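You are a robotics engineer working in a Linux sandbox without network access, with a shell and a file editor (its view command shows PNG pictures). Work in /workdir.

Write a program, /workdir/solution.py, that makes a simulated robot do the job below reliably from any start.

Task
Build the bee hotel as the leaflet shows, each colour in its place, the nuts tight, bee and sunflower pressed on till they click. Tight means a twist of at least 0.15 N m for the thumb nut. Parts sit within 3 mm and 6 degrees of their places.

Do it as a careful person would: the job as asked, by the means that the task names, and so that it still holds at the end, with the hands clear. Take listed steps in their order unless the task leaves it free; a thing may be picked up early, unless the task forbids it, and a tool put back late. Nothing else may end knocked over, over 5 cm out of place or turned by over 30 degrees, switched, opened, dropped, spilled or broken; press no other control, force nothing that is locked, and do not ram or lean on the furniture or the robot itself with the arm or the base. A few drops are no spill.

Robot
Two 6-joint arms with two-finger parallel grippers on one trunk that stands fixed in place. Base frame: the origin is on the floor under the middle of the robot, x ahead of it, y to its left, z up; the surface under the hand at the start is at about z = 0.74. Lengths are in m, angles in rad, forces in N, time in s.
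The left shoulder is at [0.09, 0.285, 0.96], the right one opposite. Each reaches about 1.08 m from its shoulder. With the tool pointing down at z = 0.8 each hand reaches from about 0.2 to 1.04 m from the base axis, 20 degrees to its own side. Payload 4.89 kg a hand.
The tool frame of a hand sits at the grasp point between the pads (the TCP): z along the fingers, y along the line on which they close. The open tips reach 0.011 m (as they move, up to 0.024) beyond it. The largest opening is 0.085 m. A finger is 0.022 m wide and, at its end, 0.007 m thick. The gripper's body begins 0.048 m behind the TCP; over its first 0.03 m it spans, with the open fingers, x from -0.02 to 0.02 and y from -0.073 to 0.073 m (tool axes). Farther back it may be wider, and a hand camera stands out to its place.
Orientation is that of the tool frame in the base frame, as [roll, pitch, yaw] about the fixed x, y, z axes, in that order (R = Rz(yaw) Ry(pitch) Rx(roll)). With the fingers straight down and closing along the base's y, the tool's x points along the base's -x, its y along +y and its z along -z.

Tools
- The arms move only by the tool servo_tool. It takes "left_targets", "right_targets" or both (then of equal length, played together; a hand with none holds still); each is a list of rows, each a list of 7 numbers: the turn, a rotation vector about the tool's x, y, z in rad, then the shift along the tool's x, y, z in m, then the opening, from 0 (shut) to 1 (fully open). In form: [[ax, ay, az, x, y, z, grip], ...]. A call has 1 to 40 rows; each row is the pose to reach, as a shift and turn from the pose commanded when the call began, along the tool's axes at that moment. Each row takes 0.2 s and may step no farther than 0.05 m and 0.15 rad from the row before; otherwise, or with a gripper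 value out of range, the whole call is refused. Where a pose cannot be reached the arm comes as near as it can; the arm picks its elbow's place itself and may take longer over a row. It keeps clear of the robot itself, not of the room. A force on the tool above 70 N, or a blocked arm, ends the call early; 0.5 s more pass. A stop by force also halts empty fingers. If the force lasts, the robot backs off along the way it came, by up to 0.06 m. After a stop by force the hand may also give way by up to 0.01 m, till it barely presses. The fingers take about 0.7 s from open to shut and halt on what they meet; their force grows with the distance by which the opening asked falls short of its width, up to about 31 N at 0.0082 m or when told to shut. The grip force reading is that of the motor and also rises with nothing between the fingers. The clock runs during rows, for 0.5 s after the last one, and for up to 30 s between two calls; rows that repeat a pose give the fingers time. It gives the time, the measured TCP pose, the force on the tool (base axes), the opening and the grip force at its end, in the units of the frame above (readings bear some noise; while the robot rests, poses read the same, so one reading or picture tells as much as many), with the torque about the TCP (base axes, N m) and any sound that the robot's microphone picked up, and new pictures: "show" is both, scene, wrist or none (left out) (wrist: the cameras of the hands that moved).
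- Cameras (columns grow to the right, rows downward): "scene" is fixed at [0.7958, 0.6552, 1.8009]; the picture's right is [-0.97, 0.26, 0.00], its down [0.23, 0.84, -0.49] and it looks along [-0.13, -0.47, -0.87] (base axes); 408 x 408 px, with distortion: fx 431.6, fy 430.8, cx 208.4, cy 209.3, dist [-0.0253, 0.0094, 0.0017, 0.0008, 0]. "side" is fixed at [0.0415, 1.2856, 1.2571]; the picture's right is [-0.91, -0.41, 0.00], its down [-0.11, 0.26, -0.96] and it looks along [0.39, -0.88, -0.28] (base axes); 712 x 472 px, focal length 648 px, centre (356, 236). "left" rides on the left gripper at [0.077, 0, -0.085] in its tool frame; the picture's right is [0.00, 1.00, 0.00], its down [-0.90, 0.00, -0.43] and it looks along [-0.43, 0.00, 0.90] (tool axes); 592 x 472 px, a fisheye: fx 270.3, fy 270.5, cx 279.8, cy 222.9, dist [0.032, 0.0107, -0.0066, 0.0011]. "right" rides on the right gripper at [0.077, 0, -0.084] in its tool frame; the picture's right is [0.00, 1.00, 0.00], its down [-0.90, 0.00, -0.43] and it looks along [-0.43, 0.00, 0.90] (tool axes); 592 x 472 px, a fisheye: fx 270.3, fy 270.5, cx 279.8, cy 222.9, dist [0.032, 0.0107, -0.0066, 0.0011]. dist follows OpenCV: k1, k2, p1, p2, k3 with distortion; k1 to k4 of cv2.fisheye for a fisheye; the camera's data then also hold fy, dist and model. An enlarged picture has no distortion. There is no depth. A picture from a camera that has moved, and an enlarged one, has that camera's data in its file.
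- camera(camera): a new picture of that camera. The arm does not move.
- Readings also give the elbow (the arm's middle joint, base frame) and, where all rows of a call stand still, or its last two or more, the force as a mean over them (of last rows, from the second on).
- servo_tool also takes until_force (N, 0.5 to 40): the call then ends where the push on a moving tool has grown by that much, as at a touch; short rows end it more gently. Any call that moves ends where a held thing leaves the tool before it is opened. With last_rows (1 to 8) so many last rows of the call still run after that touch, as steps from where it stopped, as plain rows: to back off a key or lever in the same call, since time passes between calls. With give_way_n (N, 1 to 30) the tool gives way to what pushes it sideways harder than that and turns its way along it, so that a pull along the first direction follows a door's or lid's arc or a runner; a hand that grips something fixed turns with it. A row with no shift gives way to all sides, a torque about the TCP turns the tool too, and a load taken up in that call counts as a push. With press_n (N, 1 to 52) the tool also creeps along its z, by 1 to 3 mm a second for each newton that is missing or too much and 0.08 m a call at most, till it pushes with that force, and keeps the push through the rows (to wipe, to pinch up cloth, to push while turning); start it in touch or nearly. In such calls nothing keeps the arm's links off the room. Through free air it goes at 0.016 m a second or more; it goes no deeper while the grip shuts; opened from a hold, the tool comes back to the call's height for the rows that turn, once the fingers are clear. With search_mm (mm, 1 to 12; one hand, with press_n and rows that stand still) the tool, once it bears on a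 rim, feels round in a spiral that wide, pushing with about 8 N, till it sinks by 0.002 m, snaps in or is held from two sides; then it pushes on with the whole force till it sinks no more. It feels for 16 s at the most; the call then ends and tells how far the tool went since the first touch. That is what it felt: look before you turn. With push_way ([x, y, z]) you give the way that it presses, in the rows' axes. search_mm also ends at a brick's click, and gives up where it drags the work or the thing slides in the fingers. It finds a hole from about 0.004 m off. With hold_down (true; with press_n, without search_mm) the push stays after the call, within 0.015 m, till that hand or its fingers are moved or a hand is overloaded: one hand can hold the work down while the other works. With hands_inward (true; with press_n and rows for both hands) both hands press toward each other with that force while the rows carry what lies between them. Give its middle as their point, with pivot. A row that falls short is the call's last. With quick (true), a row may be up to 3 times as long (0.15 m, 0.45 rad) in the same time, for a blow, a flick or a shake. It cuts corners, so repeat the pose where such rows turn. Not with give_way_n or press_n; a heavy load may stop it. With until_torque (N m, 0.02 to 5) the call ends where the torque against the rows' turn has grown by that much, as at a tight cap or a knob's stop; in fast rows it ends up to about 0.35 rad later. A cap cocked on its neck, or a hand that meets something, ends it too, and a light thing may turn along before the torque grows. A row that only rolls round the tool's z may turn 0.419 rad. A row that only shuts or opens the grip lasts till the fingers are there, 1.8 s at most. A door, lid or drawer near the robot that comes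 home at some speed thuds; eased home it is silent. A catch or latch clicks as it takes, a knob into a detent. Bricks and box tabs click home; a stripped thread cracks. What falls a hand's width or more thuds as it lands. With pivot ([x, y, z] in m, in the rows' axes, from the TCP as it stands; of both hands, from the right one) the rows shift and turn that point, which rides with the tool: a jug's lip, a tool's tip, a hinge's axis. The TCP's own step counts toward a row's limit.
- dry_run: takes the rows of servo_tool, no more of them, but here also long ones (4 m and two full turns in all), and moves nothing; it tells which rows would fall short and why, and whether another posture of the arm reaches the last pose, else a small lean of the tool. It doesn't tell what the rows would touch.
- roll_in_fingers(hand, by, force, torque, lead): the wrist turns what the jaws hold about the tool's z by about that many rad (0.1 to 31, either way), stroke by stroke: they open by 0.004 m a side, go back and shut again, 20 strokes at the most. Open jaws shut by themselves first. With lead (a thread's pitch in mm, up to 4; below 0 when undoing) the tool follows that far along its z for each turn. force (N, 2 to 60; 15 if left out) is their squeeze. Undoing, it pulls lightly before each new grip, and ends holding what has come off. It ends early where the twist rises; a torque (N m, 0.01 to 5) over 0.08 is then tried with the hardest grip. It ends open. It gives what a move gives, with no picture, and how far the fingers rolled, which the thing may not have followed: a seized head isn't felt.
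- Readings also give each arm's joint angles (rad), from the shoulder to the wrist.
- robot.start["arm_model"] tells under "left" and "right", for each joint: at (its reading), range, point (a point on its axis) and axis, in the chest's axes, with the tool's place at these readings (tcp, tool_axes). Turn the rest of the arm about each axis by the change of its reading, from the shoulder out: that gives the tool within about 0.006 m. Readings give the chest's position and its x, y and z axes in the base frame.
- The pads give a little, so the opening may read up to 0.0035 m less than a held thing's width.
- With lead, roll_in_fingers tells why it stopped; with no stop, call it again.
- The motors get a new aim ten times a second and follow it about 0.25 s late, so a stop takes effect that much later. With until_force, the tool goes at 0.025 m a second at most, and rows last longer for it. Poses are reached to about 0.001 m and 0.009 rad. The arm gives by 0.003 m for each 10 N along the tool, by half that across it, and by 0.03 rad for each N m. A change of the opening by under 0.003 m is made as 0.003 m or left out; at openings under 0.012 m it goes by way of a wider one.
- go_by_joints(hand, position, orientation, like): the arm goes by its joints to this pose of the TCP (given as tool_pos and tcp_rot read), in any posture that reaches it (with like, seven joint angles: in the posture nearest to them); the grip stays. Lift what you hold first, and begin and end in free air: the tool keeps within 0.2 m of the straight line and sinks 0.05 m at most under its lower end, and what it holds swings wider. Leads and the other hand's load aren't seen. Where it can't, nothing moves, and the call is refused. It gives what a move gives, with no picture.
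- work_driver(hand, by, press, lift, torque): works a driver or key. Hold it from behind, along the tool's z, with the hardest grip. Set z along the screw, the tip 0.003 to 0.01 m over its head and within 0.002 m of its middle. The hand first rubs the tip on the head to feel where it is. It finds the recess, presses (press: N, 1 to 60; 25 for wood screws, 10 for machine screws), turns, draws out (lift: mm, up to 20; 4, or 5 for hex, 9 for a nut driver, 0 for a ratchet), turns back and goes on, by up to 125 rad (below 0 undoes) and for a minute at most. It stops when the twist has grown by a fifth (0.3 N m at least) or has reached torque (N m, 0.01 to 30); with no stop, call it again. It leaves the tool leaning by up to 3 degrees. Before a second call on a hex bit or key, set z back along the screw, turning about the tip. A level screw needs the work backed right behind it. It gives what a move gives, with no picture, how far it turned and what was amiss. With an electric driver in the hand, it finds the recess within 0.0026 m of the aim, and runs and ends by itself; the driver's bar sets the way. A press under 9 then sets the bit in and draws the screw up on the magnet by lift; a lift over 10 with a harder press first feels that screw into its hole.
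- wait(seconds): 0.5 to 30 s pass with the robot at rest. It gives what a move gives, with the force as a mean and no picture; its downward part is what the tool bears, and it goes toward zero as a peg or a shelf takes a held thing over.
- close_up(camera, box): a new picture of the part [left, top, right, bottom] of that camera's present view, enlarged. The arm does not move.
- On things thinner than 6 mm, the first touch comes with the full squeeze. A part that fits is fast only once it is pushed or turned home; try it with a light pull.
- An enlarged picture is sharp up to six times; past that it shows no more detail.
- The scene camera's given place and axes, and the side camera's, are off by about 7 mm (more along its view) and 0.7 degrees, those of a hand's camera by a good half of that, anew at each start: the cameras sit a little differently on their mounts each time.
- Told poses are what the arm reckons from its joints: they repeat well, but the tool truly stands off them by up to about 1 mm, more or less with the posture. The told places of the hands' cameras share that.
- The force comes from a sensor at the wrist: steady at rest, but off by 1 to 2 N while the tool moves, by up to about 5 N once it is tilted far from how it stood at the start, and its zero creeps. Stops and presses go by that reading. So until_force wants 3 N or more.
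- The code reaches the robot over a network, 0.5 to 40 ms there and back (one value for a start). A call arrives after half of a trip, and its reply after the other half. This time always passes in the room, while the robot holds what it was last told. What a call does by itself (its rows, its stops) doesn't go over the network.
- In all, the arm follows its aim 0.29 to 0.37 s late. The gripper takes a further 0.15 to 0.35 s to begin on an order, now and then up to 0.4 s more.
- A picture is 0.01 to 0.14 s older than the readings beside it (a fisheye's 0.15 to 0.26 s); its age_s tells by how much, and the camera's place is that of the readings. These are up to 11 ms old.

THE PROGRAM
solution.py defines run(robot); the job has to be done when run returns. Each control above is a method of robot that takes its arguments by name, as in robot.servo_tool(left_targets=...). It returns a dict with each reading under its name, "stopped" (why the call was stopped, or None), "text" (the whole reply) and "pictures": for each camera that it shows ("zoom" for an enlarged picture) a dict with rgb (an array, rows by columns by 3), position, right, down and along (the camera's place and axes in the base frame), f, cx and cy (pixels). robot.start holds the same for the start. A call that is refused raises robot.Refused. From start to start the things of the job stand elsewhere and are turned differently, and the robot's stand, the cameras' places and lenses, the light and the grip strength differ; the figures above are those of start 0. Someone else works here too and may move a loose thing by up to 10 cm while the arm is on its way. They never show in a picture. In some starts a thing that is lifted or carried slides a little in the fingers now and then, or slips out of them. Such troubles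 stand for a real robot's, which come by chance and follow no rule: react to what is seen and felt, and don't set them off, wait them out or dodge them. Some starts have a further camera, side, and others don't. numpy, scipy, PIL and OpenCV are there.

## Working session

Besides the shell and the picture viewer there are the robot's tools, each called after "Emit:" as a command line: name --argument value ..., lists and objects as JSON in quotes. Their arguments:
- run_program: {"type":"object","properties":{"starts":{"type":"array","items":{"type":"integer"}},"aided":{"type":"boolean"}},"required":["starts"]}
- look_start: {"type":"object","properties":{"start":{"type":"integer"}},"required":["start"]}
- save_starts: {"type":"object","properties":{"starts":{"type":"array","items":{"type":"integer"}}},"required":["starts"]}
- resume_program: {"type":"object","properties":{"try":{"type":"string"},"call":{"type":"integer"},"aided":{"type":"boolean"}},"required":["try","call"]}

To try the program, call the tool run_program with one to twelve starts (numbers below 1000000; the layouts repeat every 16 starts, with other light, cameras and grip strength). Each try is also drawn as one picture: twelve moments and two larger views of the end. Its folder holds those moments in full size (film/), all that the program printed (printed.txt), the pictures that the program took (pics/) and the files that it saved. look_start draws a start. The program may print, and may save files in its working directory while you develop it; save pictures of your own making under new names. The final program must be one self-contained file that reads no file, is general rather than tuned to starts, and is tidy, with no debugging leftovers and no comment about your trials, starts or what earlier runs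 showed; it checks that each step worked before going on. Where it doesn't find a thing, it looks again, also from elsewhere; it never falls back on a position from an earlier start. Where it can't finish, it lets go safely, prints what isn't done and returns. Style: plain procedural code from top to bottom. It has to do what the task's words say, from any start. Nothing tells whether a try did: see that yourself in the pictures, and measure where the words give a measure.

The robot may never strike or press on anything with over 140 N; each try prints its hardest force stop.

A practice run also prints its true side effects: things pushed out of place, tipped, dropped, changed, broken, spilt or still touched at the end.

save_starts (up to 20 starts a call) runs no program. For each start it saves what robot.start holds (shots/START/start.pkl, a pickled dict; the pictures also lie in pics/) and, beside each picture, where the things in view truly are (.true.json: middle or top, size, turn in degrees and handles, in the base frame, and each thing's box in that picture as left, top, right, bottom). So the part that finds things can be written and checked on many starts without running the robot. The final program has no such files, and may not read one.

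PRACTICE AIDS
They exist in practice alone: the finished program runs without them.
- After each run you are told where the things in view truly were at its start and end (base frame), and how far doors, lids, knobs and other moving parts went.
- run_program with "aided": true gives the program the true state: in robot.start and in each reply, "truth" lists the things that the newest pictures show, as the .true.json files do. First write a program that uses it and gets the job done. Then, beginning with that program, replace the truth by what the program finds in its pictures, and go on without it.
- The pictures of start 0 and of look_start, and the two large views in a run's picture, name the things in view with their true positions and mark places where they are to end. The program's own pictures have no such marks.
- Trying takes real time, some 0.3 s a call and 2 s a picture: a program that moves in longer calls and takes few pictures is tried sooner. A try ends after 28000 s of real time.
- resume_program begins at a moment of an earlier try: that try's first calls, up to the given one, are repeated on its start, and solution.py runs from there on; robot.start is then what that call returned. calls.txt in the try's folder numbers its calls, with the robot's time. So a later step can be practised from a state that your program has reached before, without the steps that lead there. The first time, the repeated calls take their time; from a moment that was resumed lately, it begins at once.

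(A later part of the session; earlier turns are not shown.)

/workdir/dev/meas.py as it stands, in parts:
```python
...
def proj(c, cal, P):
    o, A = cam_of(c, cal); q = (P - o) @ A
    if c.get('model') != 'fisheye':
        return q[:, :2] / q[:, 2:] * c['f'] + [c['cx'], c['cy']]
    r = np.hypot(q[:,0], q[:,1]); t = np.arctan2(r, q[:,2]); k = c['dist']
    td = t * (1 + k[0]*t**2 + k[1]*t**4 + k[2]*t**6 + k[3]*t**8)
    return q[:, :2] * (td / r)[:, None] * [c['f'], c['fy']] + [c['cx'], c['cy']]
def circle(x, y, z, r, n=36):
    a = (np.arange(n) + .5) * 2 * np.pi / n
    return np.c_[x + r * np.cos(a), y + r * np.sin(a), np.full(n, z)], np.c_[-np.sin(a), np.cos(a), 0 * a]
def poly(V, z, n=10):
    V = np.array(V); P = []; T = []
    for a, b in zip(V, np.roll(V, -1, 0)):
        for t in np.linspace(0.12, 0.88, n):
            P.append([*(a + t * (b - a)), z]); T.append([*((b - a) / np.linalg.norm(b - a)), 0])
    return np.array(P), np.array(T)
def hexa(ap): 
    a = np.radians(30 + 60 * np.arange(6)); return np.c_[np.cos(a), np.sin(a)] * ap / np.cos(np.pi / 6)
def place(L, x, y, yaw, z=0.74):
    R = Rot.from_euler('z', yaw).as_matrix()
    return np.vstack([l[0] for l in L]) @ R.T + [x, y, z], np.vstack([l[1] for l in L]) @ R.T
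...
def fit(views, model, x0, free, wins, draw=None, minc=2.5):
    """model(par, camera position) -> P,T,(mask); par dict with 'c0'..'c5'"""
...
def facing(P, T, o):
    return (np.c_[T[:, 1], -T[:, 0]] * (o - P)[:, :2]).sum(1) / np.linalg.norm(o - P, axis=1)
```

View /workdir/pics/s.png

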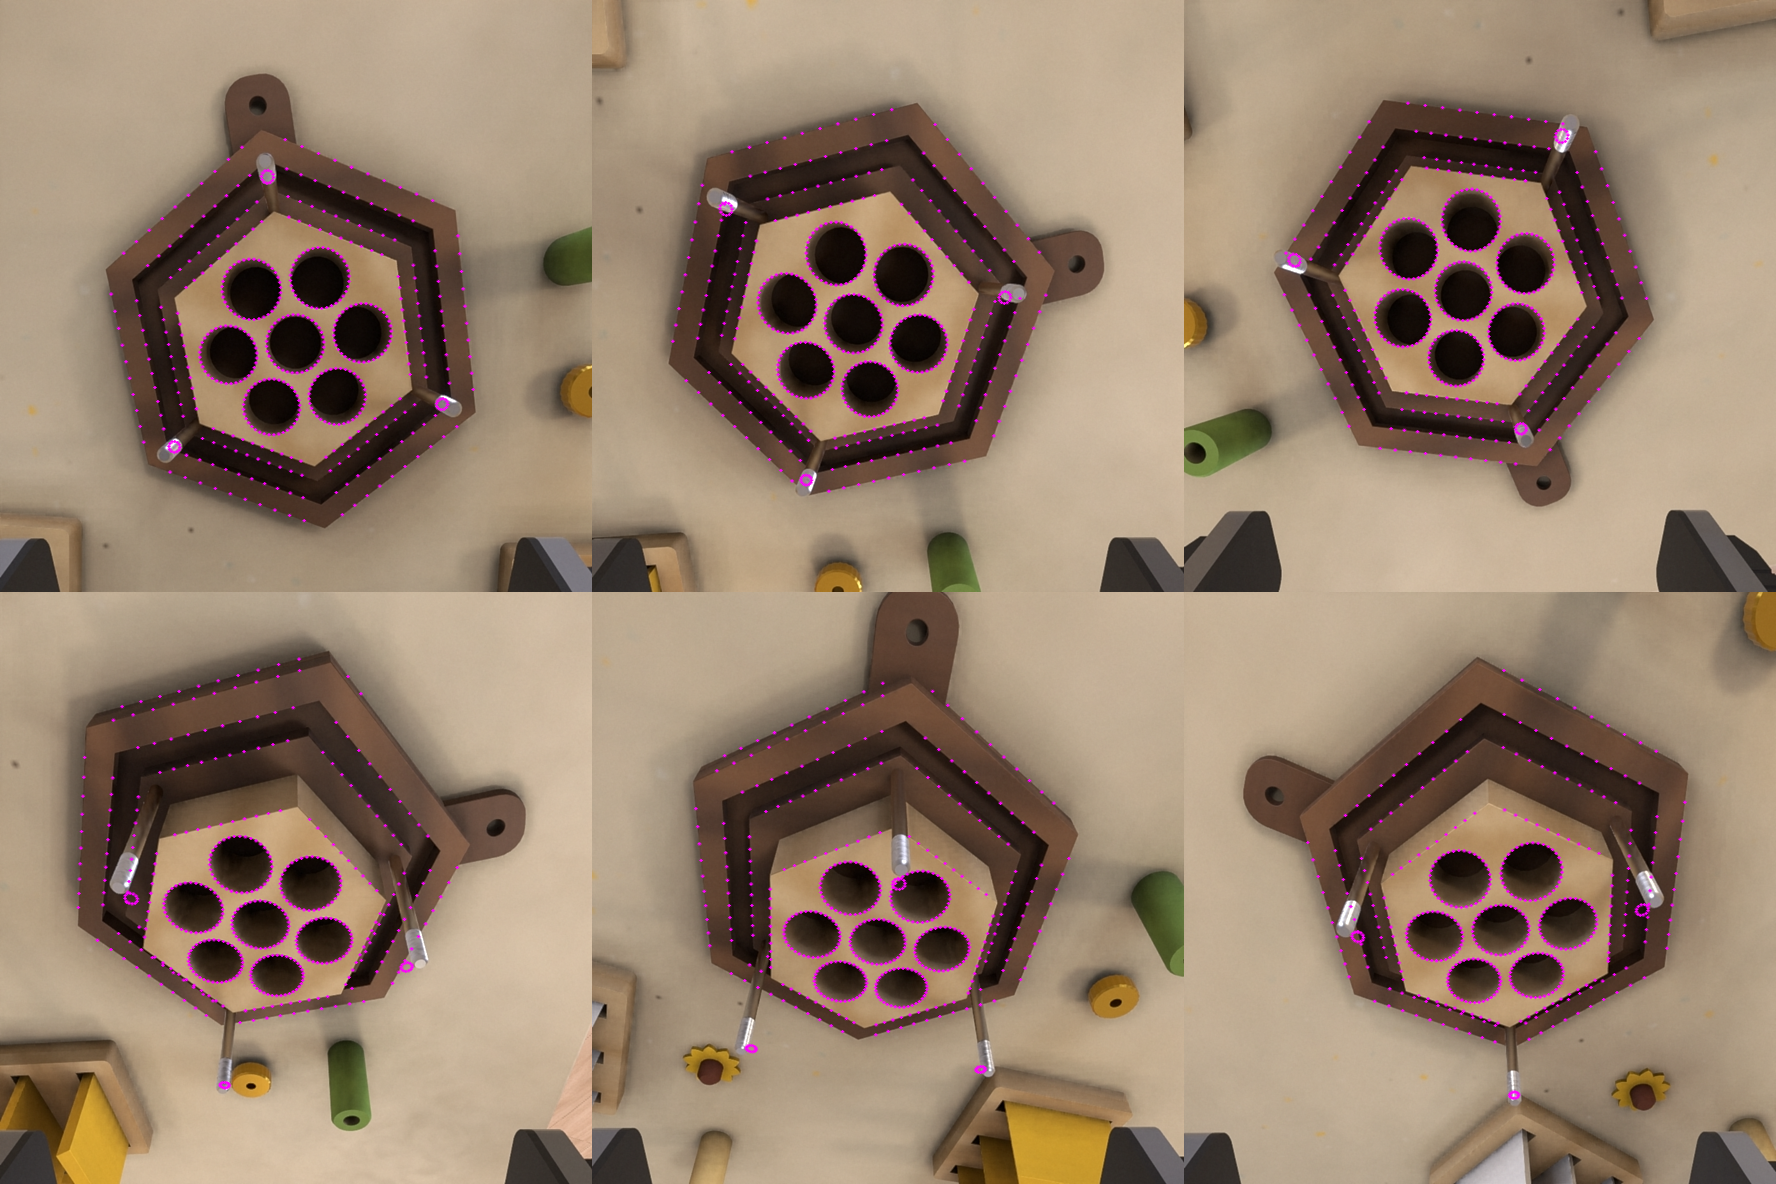

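```bash
cd /workdir/dev; cat > m3.py <<'EOF'
from meas import *
D = pickle.load(open('../runs/006_start0/geo.pkl', 'rb'))
par = pickle.load(open('par2.pkl', 'rb'))
cal = np.array([par['c%d' % i] for i in range(6)])
Z = 0.74 + par['z0']
def cat(out): return [np.concatenate(x) for x in zip(*out)]
def studs(p, o):
    P, T = place([circle(p['rs'] * np.cos(t), p['rs'] * np.sin(t), p['zs'], p['rt'], 12) for t in np.radians([90, 210, 330])], p['x'], p['y'], p['yaw'], Z)
    return P, T, np.ones(len(P), bool)
V = [v['zoom'] for v in D['board']]
p = fit(V, studs, dict(par, rs=0.0615, zs=0.09, rt=0.002), ['rs', 'zs'], [3, 3, 2]); p = fit(V, studs, p, ['rs', 'zs', 'rt'], [2, 2])
def rim(p, o):
    out = []
    def add(L, f=None):
        P, T = place(L, p['x'], p['y'], p['yaw'], Z + p['dz']); m = np.ones(len(P), bool)
        if f: m &= f(facing(P, T, o))
        out.append((P, T, m))
    add([poly(hexa(p['ao']), p['h'])], lambda f: (f < 0) | (f > 0.2)); add([poly(hexa(p['ao']), 0)], lambda f: f > 0.1)
    add([poly(hexa(p['ai']), p['h'])], lambda f: (f > 0) | (f < -0.2)); add([poly(hexa(p['ai']), 0)], lambda f: f < -0.1)
    add([circle(p['rs'] * np.cos(t), p['rs'] * np.sin(t), p['h'], p['rh'], 12) for t in np.radians([90, 210, 330])])
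    return cat(out)
V = [v['zoom'] for v in D['rim']]
p = fit(V, rim, dict(par, x=0.889, y=-0.457, yaw=np.radians(-28), dz=0., ao=0.078, ai=0.046, h=0.008, rs=0.0615, rh=0.0036), ['x', 'y', 'yaw', 'dz', 'ai'], [10, 6, 4])
p = fit(V, rim, p, ['x', 'y', 'yaw', 'dz', 'ai', 'ao', 'h', 'rs', 'rh'], [4, 3, 2], draw='../pics/m_rim.png')
def pegs(p, o):
    P, T = place([circle(p['rp'] * np.cos(t), p['rp'] * np.sin(t), p['zp'], 0.0015, 12) for t in np.radians([30, 150])], p['x'], p['y'], p['yaw'], Z + p['dz'])
    return P, T, np.ones(len(P), bool)
fit(V, pegs, dict(p, rp=0.0615, zp=0.014), ['rp', 'zp'], [3, 2], draw='../pics/m_peg.png')
def slat(p, o):
    out = []
    Vv = np.array([[-p['L'], -p['t']], [p['L'], -p['t']], [p['l'], p['t']], [-p['l'], p['t']]])
    for k in (-1, 0, 1):
        P, T = place([poly(Vv + [0, k * p['sp']], p['h'], 12)], p['x'], p['y'], p['yaw'], Z)
        f = facing(P, T, o); out.append((P, T, (f < 0) | (f > 0.15)))
    return cat(out)
V = [v['zoom'] for v in D['rack']]
p = fit(V, slat, dict(par, x=0.639, y=-0.185, yaw=np.radians(-95), L=0.04, l=0.0342, t=0.005, sp=0.042, h=0.074), ['x', 'y', 'yaw', 'h'], [8, 6, 4])
p = fit(V, slat, p, ['x', 'y', 'yaw', 'h', 'L', 'l', 't', 'sp'], [4, 3, 2], draw='../pics/m_slat.png')
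def rack(p, o):
    P, T = place([poly(np.array([[-1, -1], [1, -1], [1, 1], [-1, 1]]) * [p['a'], p['b']], p['hr'], 16)], p['x'], p['y'], p['yaw'], Z)
    return P, T, np.ones(len(P), bool)
fit(V, rack, dict(p, a=0.052, b=0.06, hr=0.018), ['a', 'b', 'hr'], [14, 8, 4, 2], draw='../pics/m_rack.png')
def tube(p, o):
    out = []
    for r, z, f in ((p['ri'], p['h'], None), (p['ro'], p['h2'], lambda f: f < -0.02), (p['ro'], p['z1'], lambda f: f > 0.15)):
        P, T = place([circle(0, 0, z, r)], p['x'], p['y'], 0, Z); out.append((P, T, f(facing(P, T, o)) if f else np.ones(len(P), bool)))
    d = o[:2] - [p['x'], p['y']]; a = np.arctan2(d[1], d[0]); dd = np.linalg.norm(d); b = np.arccos(min(1, p['ro'] / dd))
    for s in (-1, 1):
        z = np.linspace(p['z1'] + .001, p['h2'] - .001, 12)
        out.append((np.c_[0 * z + p['x'] + p['ro'] * np.cos(a + s * b), 0 * z + p['y'] + p['ro'] * np.sin(a + s * b), z + Z], np.tile([0, 0, 1.], (12, 1)), np.full(12, dd > 0.05)))
    return cat(out)
V = [v['zoom'] for v in D['cane']]
p = fit(V, tube, dict(par, x=0.739, y=-0.07, ri=0.0045, ro=0.0113, h=0.055, h2=0.054, z1=0.001), ['x', 'y', 'h'], [10, 6, 4])
p = fit(V, tube, p, ['x', 'y', 'h', 'ri', 'ro', 'h2', 'z1'], [5, 3, 2], draw='../pics/m_cane.png', minc=1.5)
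V = [v['zoom'] for v in D['nut']]
p = fit(V, tube, dict(par, x=0.806, y=0.11, ri=0.003, ro=0.013, h=0.014, h2=0.013, z1=0.004), ['x', 'y', 'h'], [10, 6, 4])
p = fit(V, tube, p, ['x', 'y', 'h', 'ri', 'ro', 'h2', 'z1'], [8, 5, 3, 2], draw='../pics/m_nut.png', minc=1.5)
EOF
python3 m3.py; cd ..; python3 - <<'EOF'
import cv2, numpy as np
L=[]
for n in ('rim','peg','slat','rack','cane','nut'):
    im=cv2.imread(f'pics/m_{n}.png'); L.append(im[:592,592:1184])
cv2.imwrite('pics/s.png',np.vstack([np.hstack(L[:3]),np.hstack(L[3:])]))
EOF
```

```text
median 0.414 308 {'rs': 61.54, 'zs': 90.28}
  per view [0.67, 0.47, 0.58, 0.36, 0.29, 0.49, 0.41, 0.46, 0.32]
median 0.401 303 {'rs': 61.53, 'zs': 90.27, 'rt': 1.99}
  per view [0.57, 0.49, 0.52, 0.32, 0.32, 0.56, 0.32, 0.39, 0.3]
median 0.442 694 {'x': 889.26, 'y': -456.53, 'yaw': -483.96, 'dz': 0.84, 'ai': 45.93}
  per view [0.57, 0.59, 0.37, 0.34]
median 0.355 693 {'x': 889.34, 'y': -456.52, 'yaw': -484.04, 'dz': -0.02, 'ai': 46.04, 'ao': 78.12, 'h': 8.92, 'rs': 61.61, 'rh': 3.56}
  per view [0.54, 0.5, 0.22, 0.22]
median 0.676 88 {'rp': 61.26, 'zp': 14.18}
  per view [0.35, 0.71, 0.74, 0.89]
median 0.449 516 {'x': 639.4, 'y': -184.8, 'yaw': -1653.7, 'h': 74.02}
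  per view [0.68, 0.54, 0.39, 0.33]
median 0.347 516 {'x': 639.34, 'y': -184.8, 'yaw': -1653.67, 'h': 73.99, 'L': 40.11, 'l': 34.37, 't': 4.97, 'sp': 42.09}
  per view [0.4, 0.62, 0.14, 0.3]
median 0.349 206 {'a': 52.04, 'b': 60.14, 'hr': 18.38}
  per view [0.38, 0.28, 0.43, 0.22]
median 1.815 313 {'x': 738.56, 'y': -70.38, 'h': 55.49}
  per view [1.49, 1.81, 1.89, 1.8]
median 0.365 332 {'x': 738.44, 'y': -70.18, 'h': 55.17, 'ri': 4.92, 'ro': 11.8, 'h2': 53.17, 'z1': 0.83}
  per view [1.38, 0.12, 0.53, 0.28]
median 1.863 364 {'x': 805.67, 'y': 109.85, 'h': 14.11}
  per view [2.11, 1.55, 1.79, 1.98]
median 0.669 335 {'x': 805.27, 'y': 109.47, 'h': 14.4, 'ri': 3.33, 'ro': 12.95, 'h2': 13.53, 'z1': 5.09}
  per view [1.25, 0.63, 0.87, 0.37]
```

View /workdir/pics/s.png

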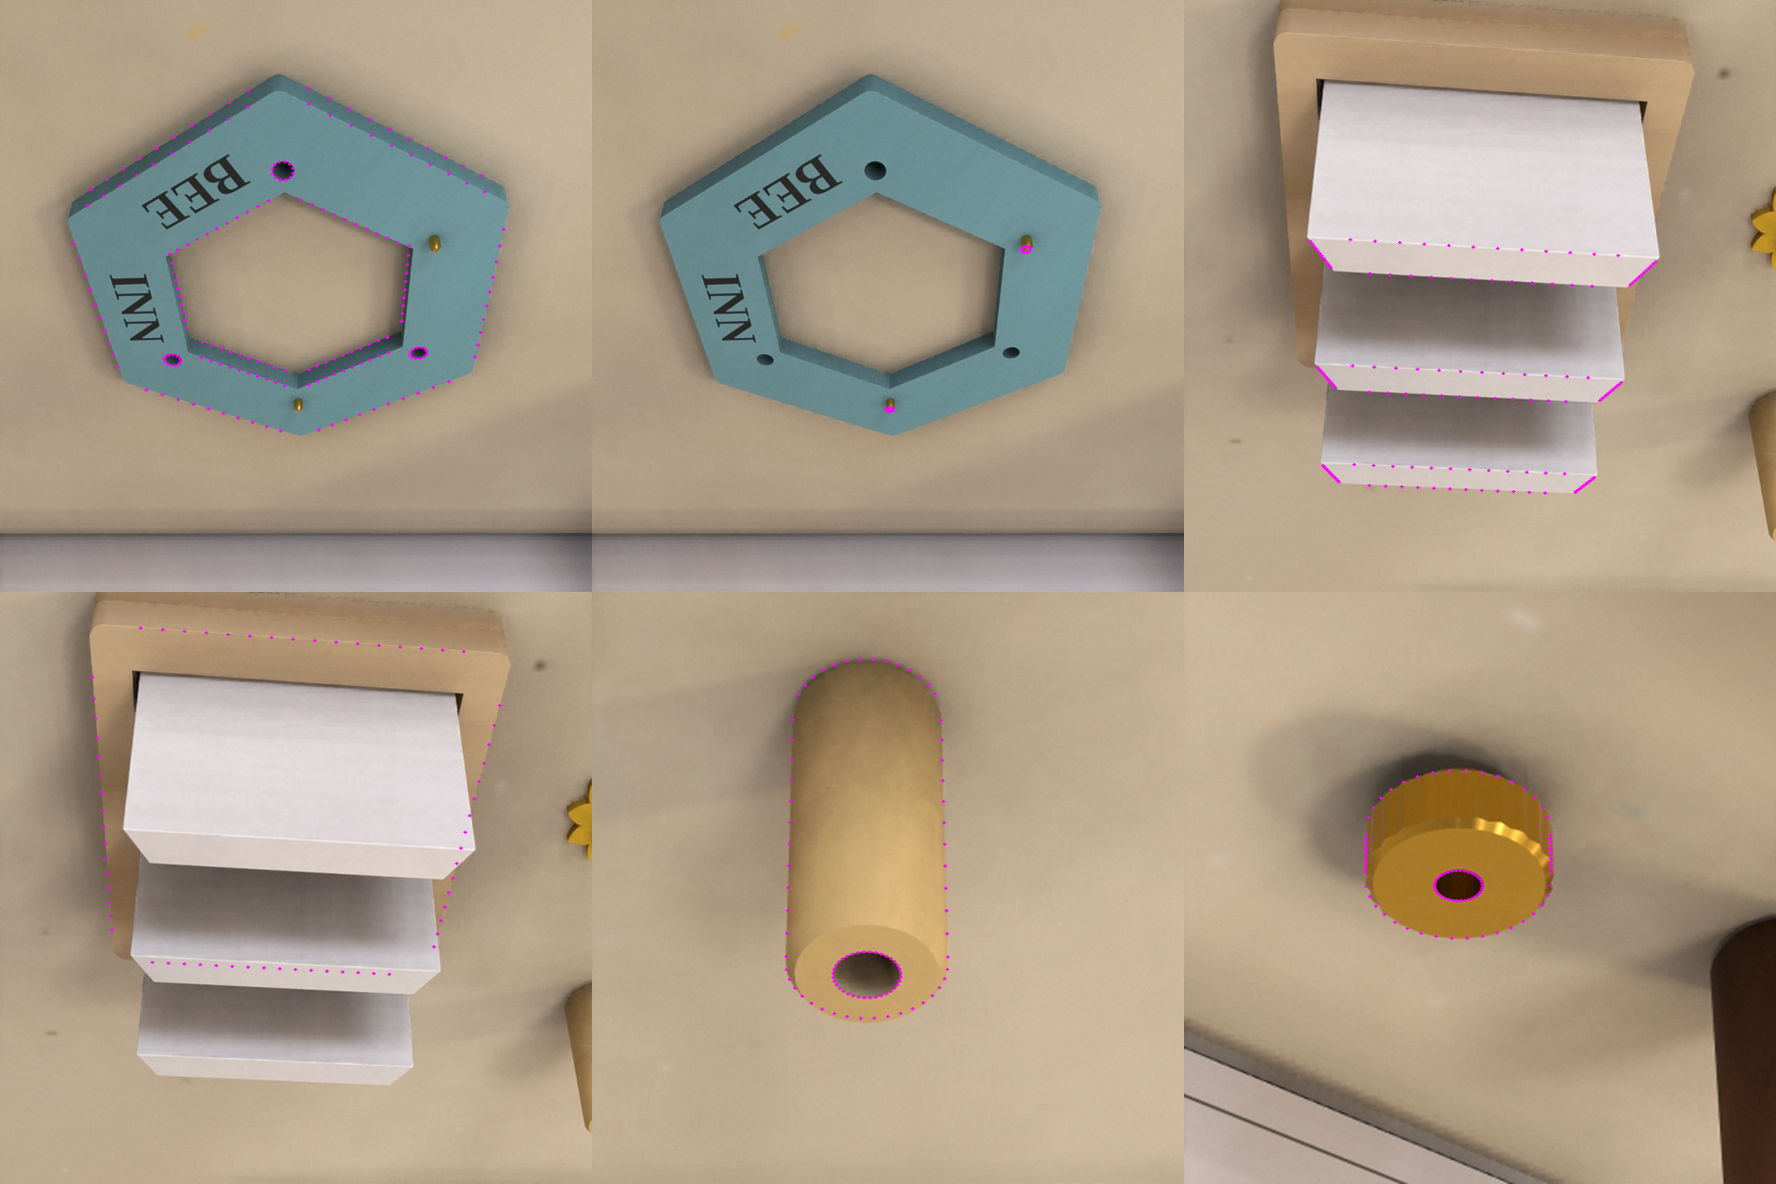

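```bash
cd /workdir
cd dev; cat > m4.py <<'EOF'
from meas import *
D = pickle.load(open('../runs/006_start0/geo.pkl', 'rb'))
par = pickle.load(open('par2.pkl', 'rb'))
cal = np.array([par['c%d' % i] for i in range(6)])
Z = 0.74 + par['z0']
def tri(V, uvs):
    def res(x): return np.concatenate([proj(c, cal, x[None])[0] - u for c, u in zip(V, uvs)])
    return least_squares(res, [0.65, -0.2, 0.75]).x
def ell(V):
    out = []
    for c in V:
        im = c['rgb'].astype(int); m = ((im.min(2) > 165) & (im[..., 0] - im[..., 2] < 28)).astype(np.uint8)
        m = cv2.erode(m, np.ones((5, 5), np.uint8))
        n, lab, st, cen = cv2.connectedComponentsWithStats(m)
        k = np.argsort(-st[1:, 4])[:2] + 1
        out.append(cen[k].mean(0))
    return out
V = [v['zoom'] for v in D['bee']]
P = tri(V, ell(V)); print('wings', P, P[2] - Z)
ims = []
for c in V:
    u = proj(c, cal, np.array([[P[0], P[1], Z + 0.008]]))[0].astype(int)
    im = cv2.warpAffine(c['rgb'], np.array([[2., 0, 225 - 2 * u[0]], [0, 2, 225 - 2 * u[1]]]), (450, 450), flags=cv2.INTER_CUBIC)
    ims.append(im)
def ortho(c, x, y, yaw, z, half=0.0225, res=0.0001):
    g = np.arange(-half, half - 1e-9, res); X, Y = np.meshgrid(g, -g)
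    Q = np.c_[X.ravel(), Y.ravel(), 0 * X.ravel()] @ Rot.from_euler('z', yaw).as_matrix().T + [x, y, z]
    uv = proj(c, cal, Q).astype(np.float32).reshape(*X.shape, 2)
    im = cv2.remap(c['rgb'], uv[..., 0], uv[..., 1], cv2.INTER_CUBIC)
    im[25::50, 25::50] = (255, 0, 255); im[26::50, 25::50] = (255, 0, 255); im[25::50, 26::50] = (255, 0, 255); im[225, :] = (0, 0, 255); im[:, 225] = (0, 0, 255)
    return im
rows = [np.hstack(ims)]
for z in (0.0, 0.012):
    rows.append(np.hstack([ortho(c, P[0], P[1], np.radians(-32), Z + z) for c in V]))
V = [v['zoom'] for v in D['flower']]
def flower(p, o):
    out = []
    for r, z, f in ((p['rt'], p['h'], None), (p['ro'], p['h2'], lambda f: f < -0.02), (p['ro'], p['z1'], lambda f: f > 0.1)):
        P, T = place([circle(0, 0, z, r)], p['x'], p['y'], 0, Z); out.append((P, T, f(facing(P, T, o)) if f else np.ones(len(P), bool)))
    return [np.concatenate(x) for x in zip(*out)]
cs = []
for c in V:
    im = c['rgb'].astype(int); m = (im[..., 0] > 1.5 * im[..., 1]) & (im[..., 1] < 80); cs.append(np.argwhere(m).mean(0)[::-1])
P = tri(V, cs); print(P)
p = fit(V, flower, dict(par, x=P[0], y=P[1], rt=0.0048, ro=0.0065, h=0.013, h2=0.011, z1=0.003), ['x', 'y', 'ro', 'h2', 'z1'], [14, 10, 6, 4], minc=2)
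p = fit(V, flower, p, ['x', 'y', 'ro', 'h2', 'z1', 'h', 'rt'], [10, 6, 4], minc=0.5)
rows.append(np.hstack([ortho(c, p['x'], p['y'], 0, Z + 0.003) for c in V]))
cv2.imwrite('../pics/s.png', np.vstack(rows)[..., ::-1])
EOF
python3 m4.py
```

```text
wings [ 0.67082929 -0.36600144  0.75352444] 0.014651198094910334
[ 0.64942769 -0.08092333  0.74674705]
median 0.564 164 {'x': 649.48, 'y': -80.87, 'ro': 7.45, 'h2': 12.83, 'z1': 3.72}
  per view [2.22, 2.68, 0.3, 0.31]
median 0.539 264 {'x': 649.49, 'y': -80.85, 'ro': 7.46, 'h2': 12.8, 'z1': 3.74, 'h': 15.66, 'rt': 4.99}
  per view [0.48, 2.66, 0.24, 0.53]
```

View /workdir/pics/s.png

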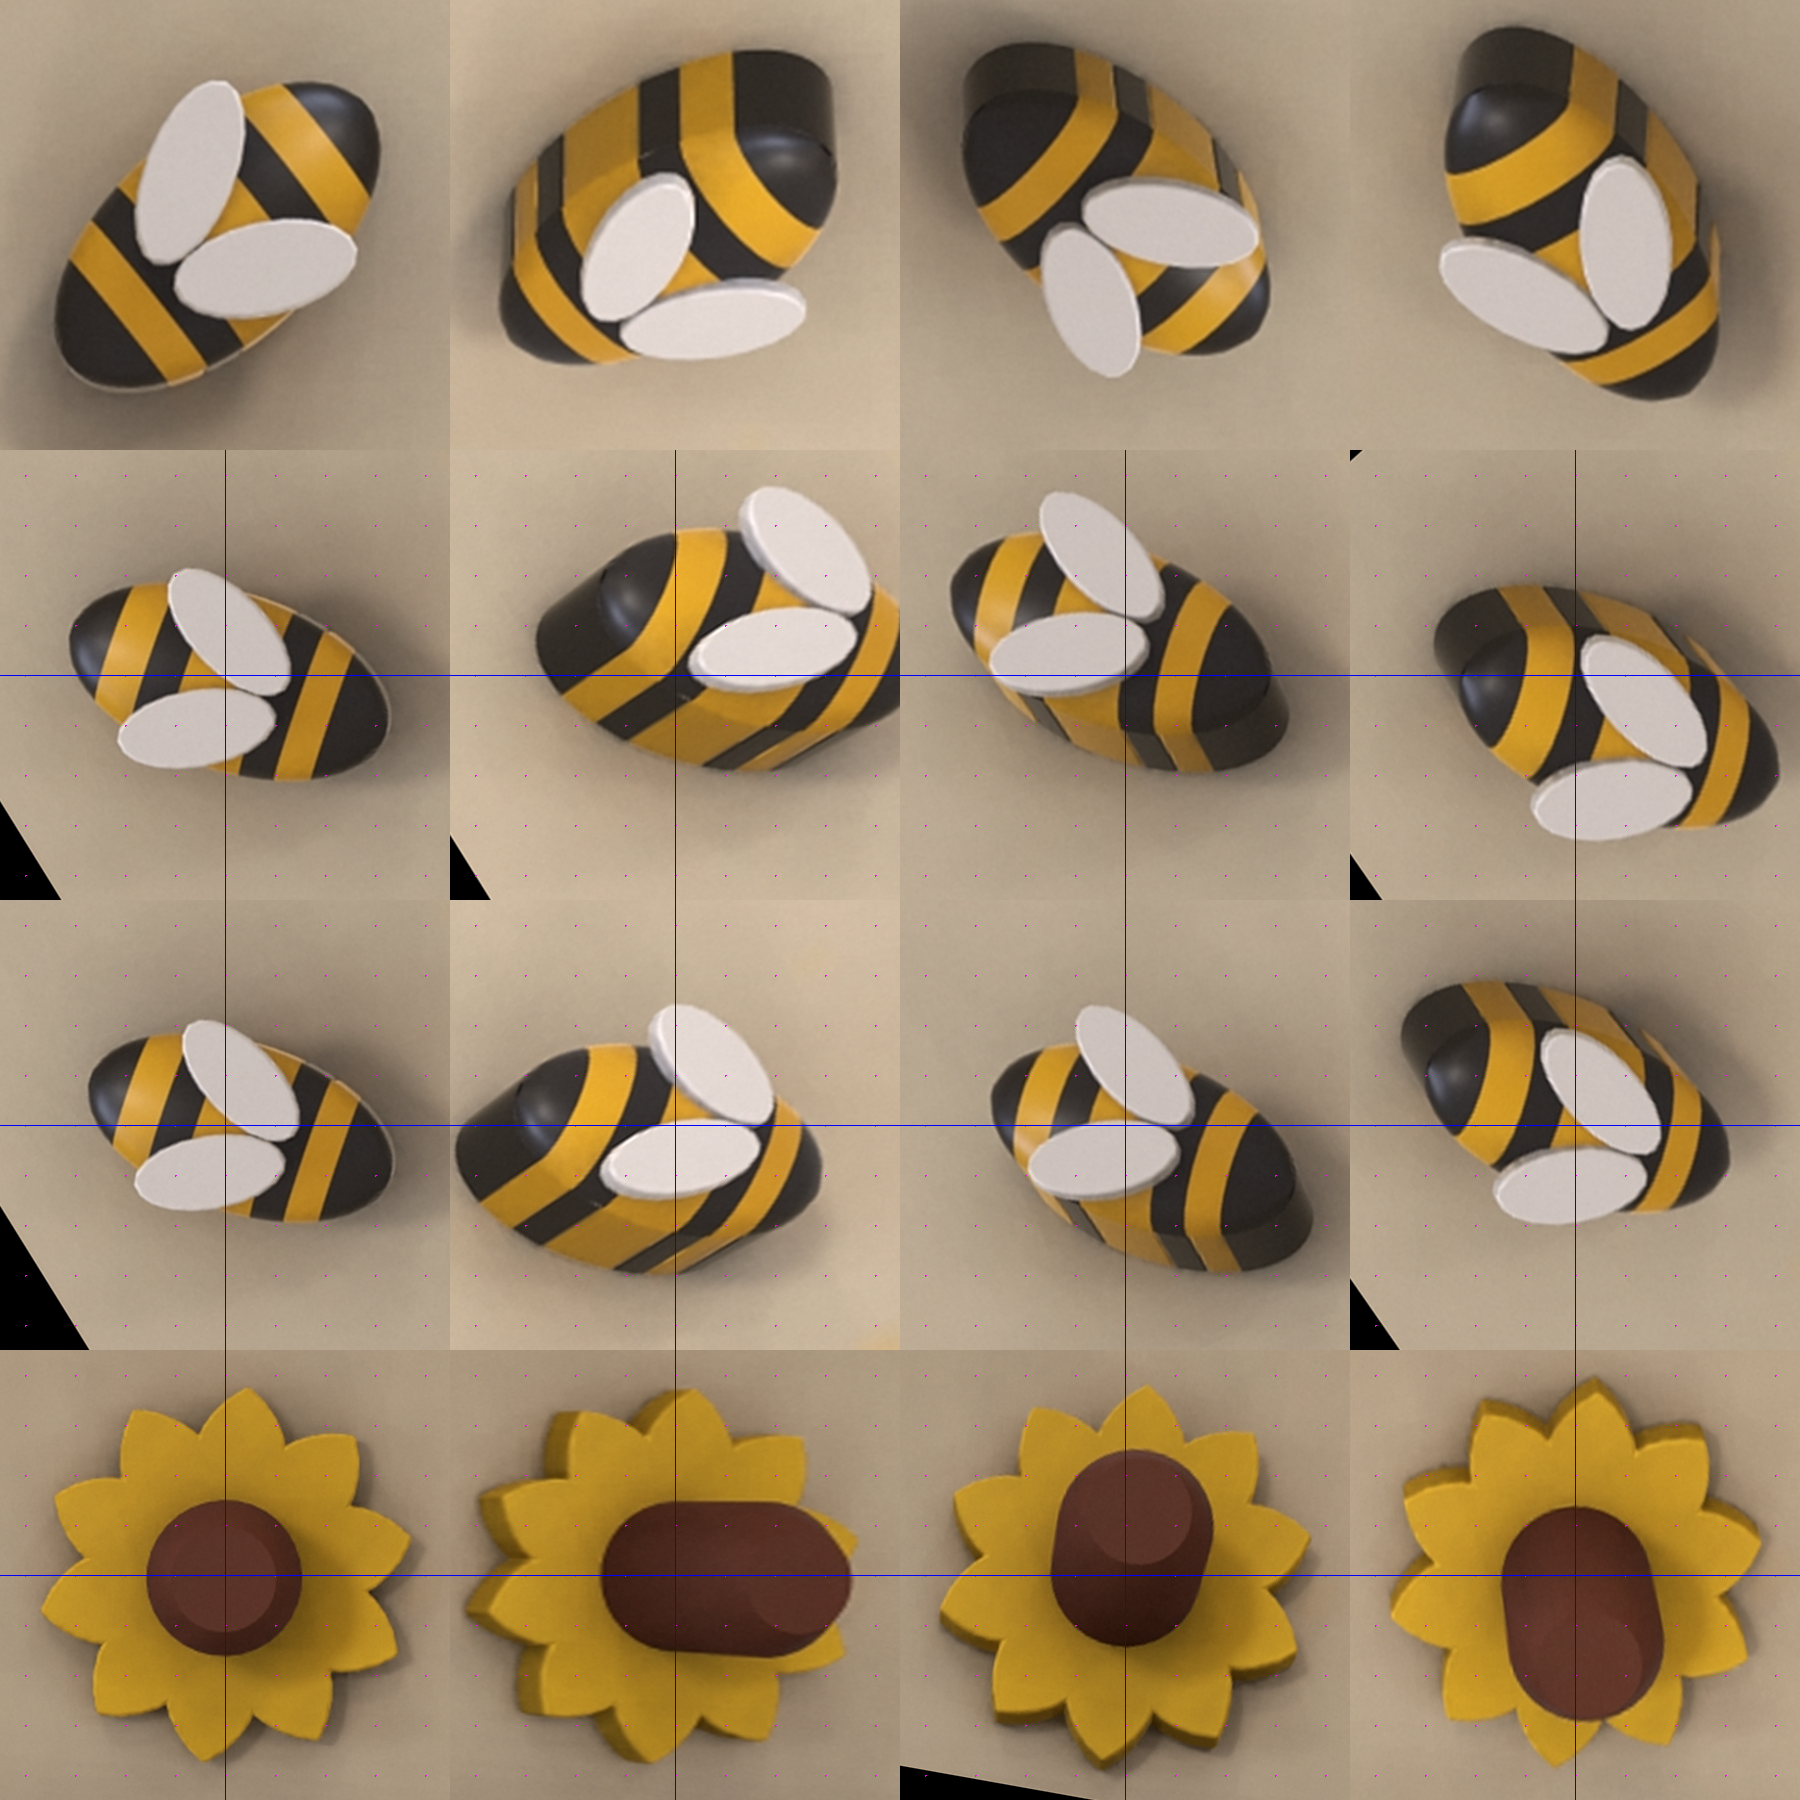

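```bash
cd /workdir/dev; cat > m5.py <<'EOF'
from meas import *
D = pickle.load(open('../runs/006_start0/geo.pkl', 'rb'))
par = pickle.load(open('par2.pkl', 'rb'))
cal = np.array([par['c%d' % i] for i in range(6)])
Z = 0.74 + par['z0']
def ell(x, y, z, a, b, t, n=32):
    s = (np.arange(n) + .5) * 2 * np.pi / n; R = Rot.from_euler('z', t).as_matrix()
    P = np.c_[a * np.cos(s), b * np.sin(s), 0 * s] @ R.T + [x, y, z]; T = np.c_[-a * np.sin(s), b * np.cos(s), 0 * s] @ R.T
    return P, T / np.linalg.norm(T, axis=1)[:, None]
def bee(p, o):
    out = []
    def add(L, f=None):
        P, T = place(L, p['x'], p['y'], p['yaw'], Z); m = np.ones(len(P), bool)
        if f: m &= f(facing(P, T, o))
        out.append((P, T, m))
    add([ell(p['wx'], s * p['wy'], p['wz'], p['wa'], p['wb'], -s * p['wt']) for s in (1, -1)])
    add([ell(0, 0, 0, p['a'], p['b'], 0, 60)], lambda f: f > 0.03)
    add([ell(0, 0, p['h'], p['a'], p['b'], 0, 60)], lambda f: (f < 0) & (f > -0.2))
    return [np.concatenate(x) for x in zip(*out)]
V = [v['zoom'] for v in D['bee']]
p = dict(par, x=0.6708 + 0.0011, y=-0.366 - 0.0013, yaw=np.radians(-52), wx=-0.0017, wy=0.005, wz=0.0148, wa=0.0078, wb=0.0037, wt=0.5, a=0.0165, b=0.0087, h=0.009)
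p = fit(V, bee, p, ['x', 'y', 'yaw', 'wx', 'wy', 'wz', 'wt'], [8, 6, 4])
p = fit(V, bee, p, ['x', 'y', 'yaw', 'wx', 'wy', 'wz', 'wt', 'wa', 'wb', 'a', 'b', 'h'], [6, 4, 3, 2], draw='../pics/m_bee.png')
im = cv2.imread('../pics/m_bee.png')
a = cv2.resize(cv2.imread('../runs/003_start0/panel9.png')[80:390, 90:400], (900, 900), interpolation=cv2.INTER_CUBIC)
b = cv2.resize(np.vstack([np.hstack([im[20:320, 180:480], im[20:320, 772:1072]]), np.hstack([im[150:450, 1184+250:1184+550], im[592+50:592+350, 50:350]])]), (900, 900))
cv2.imwrite('../pics/s.png', np.hstack([a, b]))
EOF
python3 m5.py
```

```text
median 0.837 394 {'x': 672.08, 'y': -367.29, 'yaw': -871.37, 'wx': -1.65, 'wy': 4.82, 'wz': 14.49, 'wt': 494.66}
  per view [0.84, 1.0, 0.94, 0.62]
median 0.347 408 {'x': 671.6, 'y': -366.87, 'yaw': -884.52, 'wx': -1.0, 'wy': 4.8, 'wz': 14.89, 'wt': 480.24, 'wa': 7.49, 'wb': 3.57, 'a': 15.8, 'b': 8.34, 'h': 9.92}
  per view [0.41, 0.31, 0.46, 0.27]
```

View /workdir/pics/s.png

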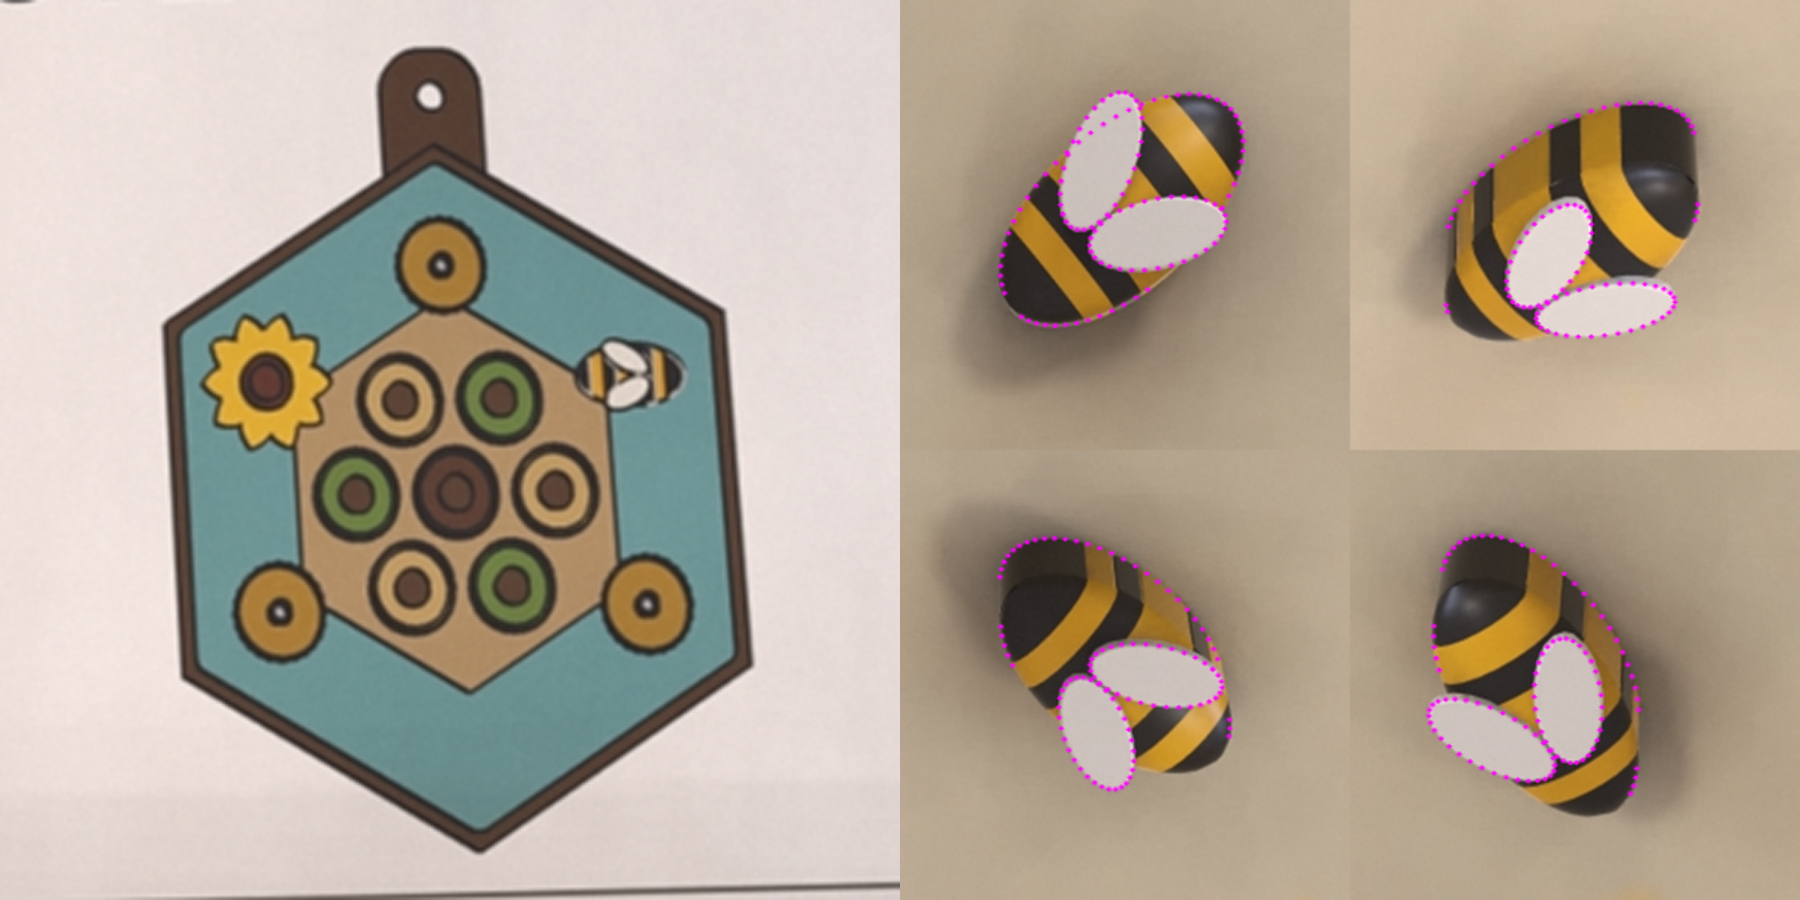

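```bash
cd /workdir
cd dev; cat > data.py <<'EOF'
import pickle, json, glob, numpy as np
def survey(s):
    R = pickle.load(open('/workdir/runs/%s_start%d/survey.pkl' % ('004' if s < 8 else '005', s), 'rb'))
    return R
def truth(s):
    T = {}
    for f in glob.glob(f'/workdir/shots/{s}/pics/*.true.json'):
        for t in json.load(open(f))['things']: T[(t['name'], tuple(t['centre']))] = t
    return list(T.values())
EOF
python3 - <<'EOF'
from data import *
from meas import *
ims=[]
for s in (4,11):
    R=survey(s)
    for h in ('left','right'):
        ims.append(np.hstack([r['pictures'][h]['rgb'][:400] for r in R[:3]]))
cv2.imwrite('../pics/s.png',np.vstack(ims)[...,::-1])
EOF
```

```text
(no output)
```

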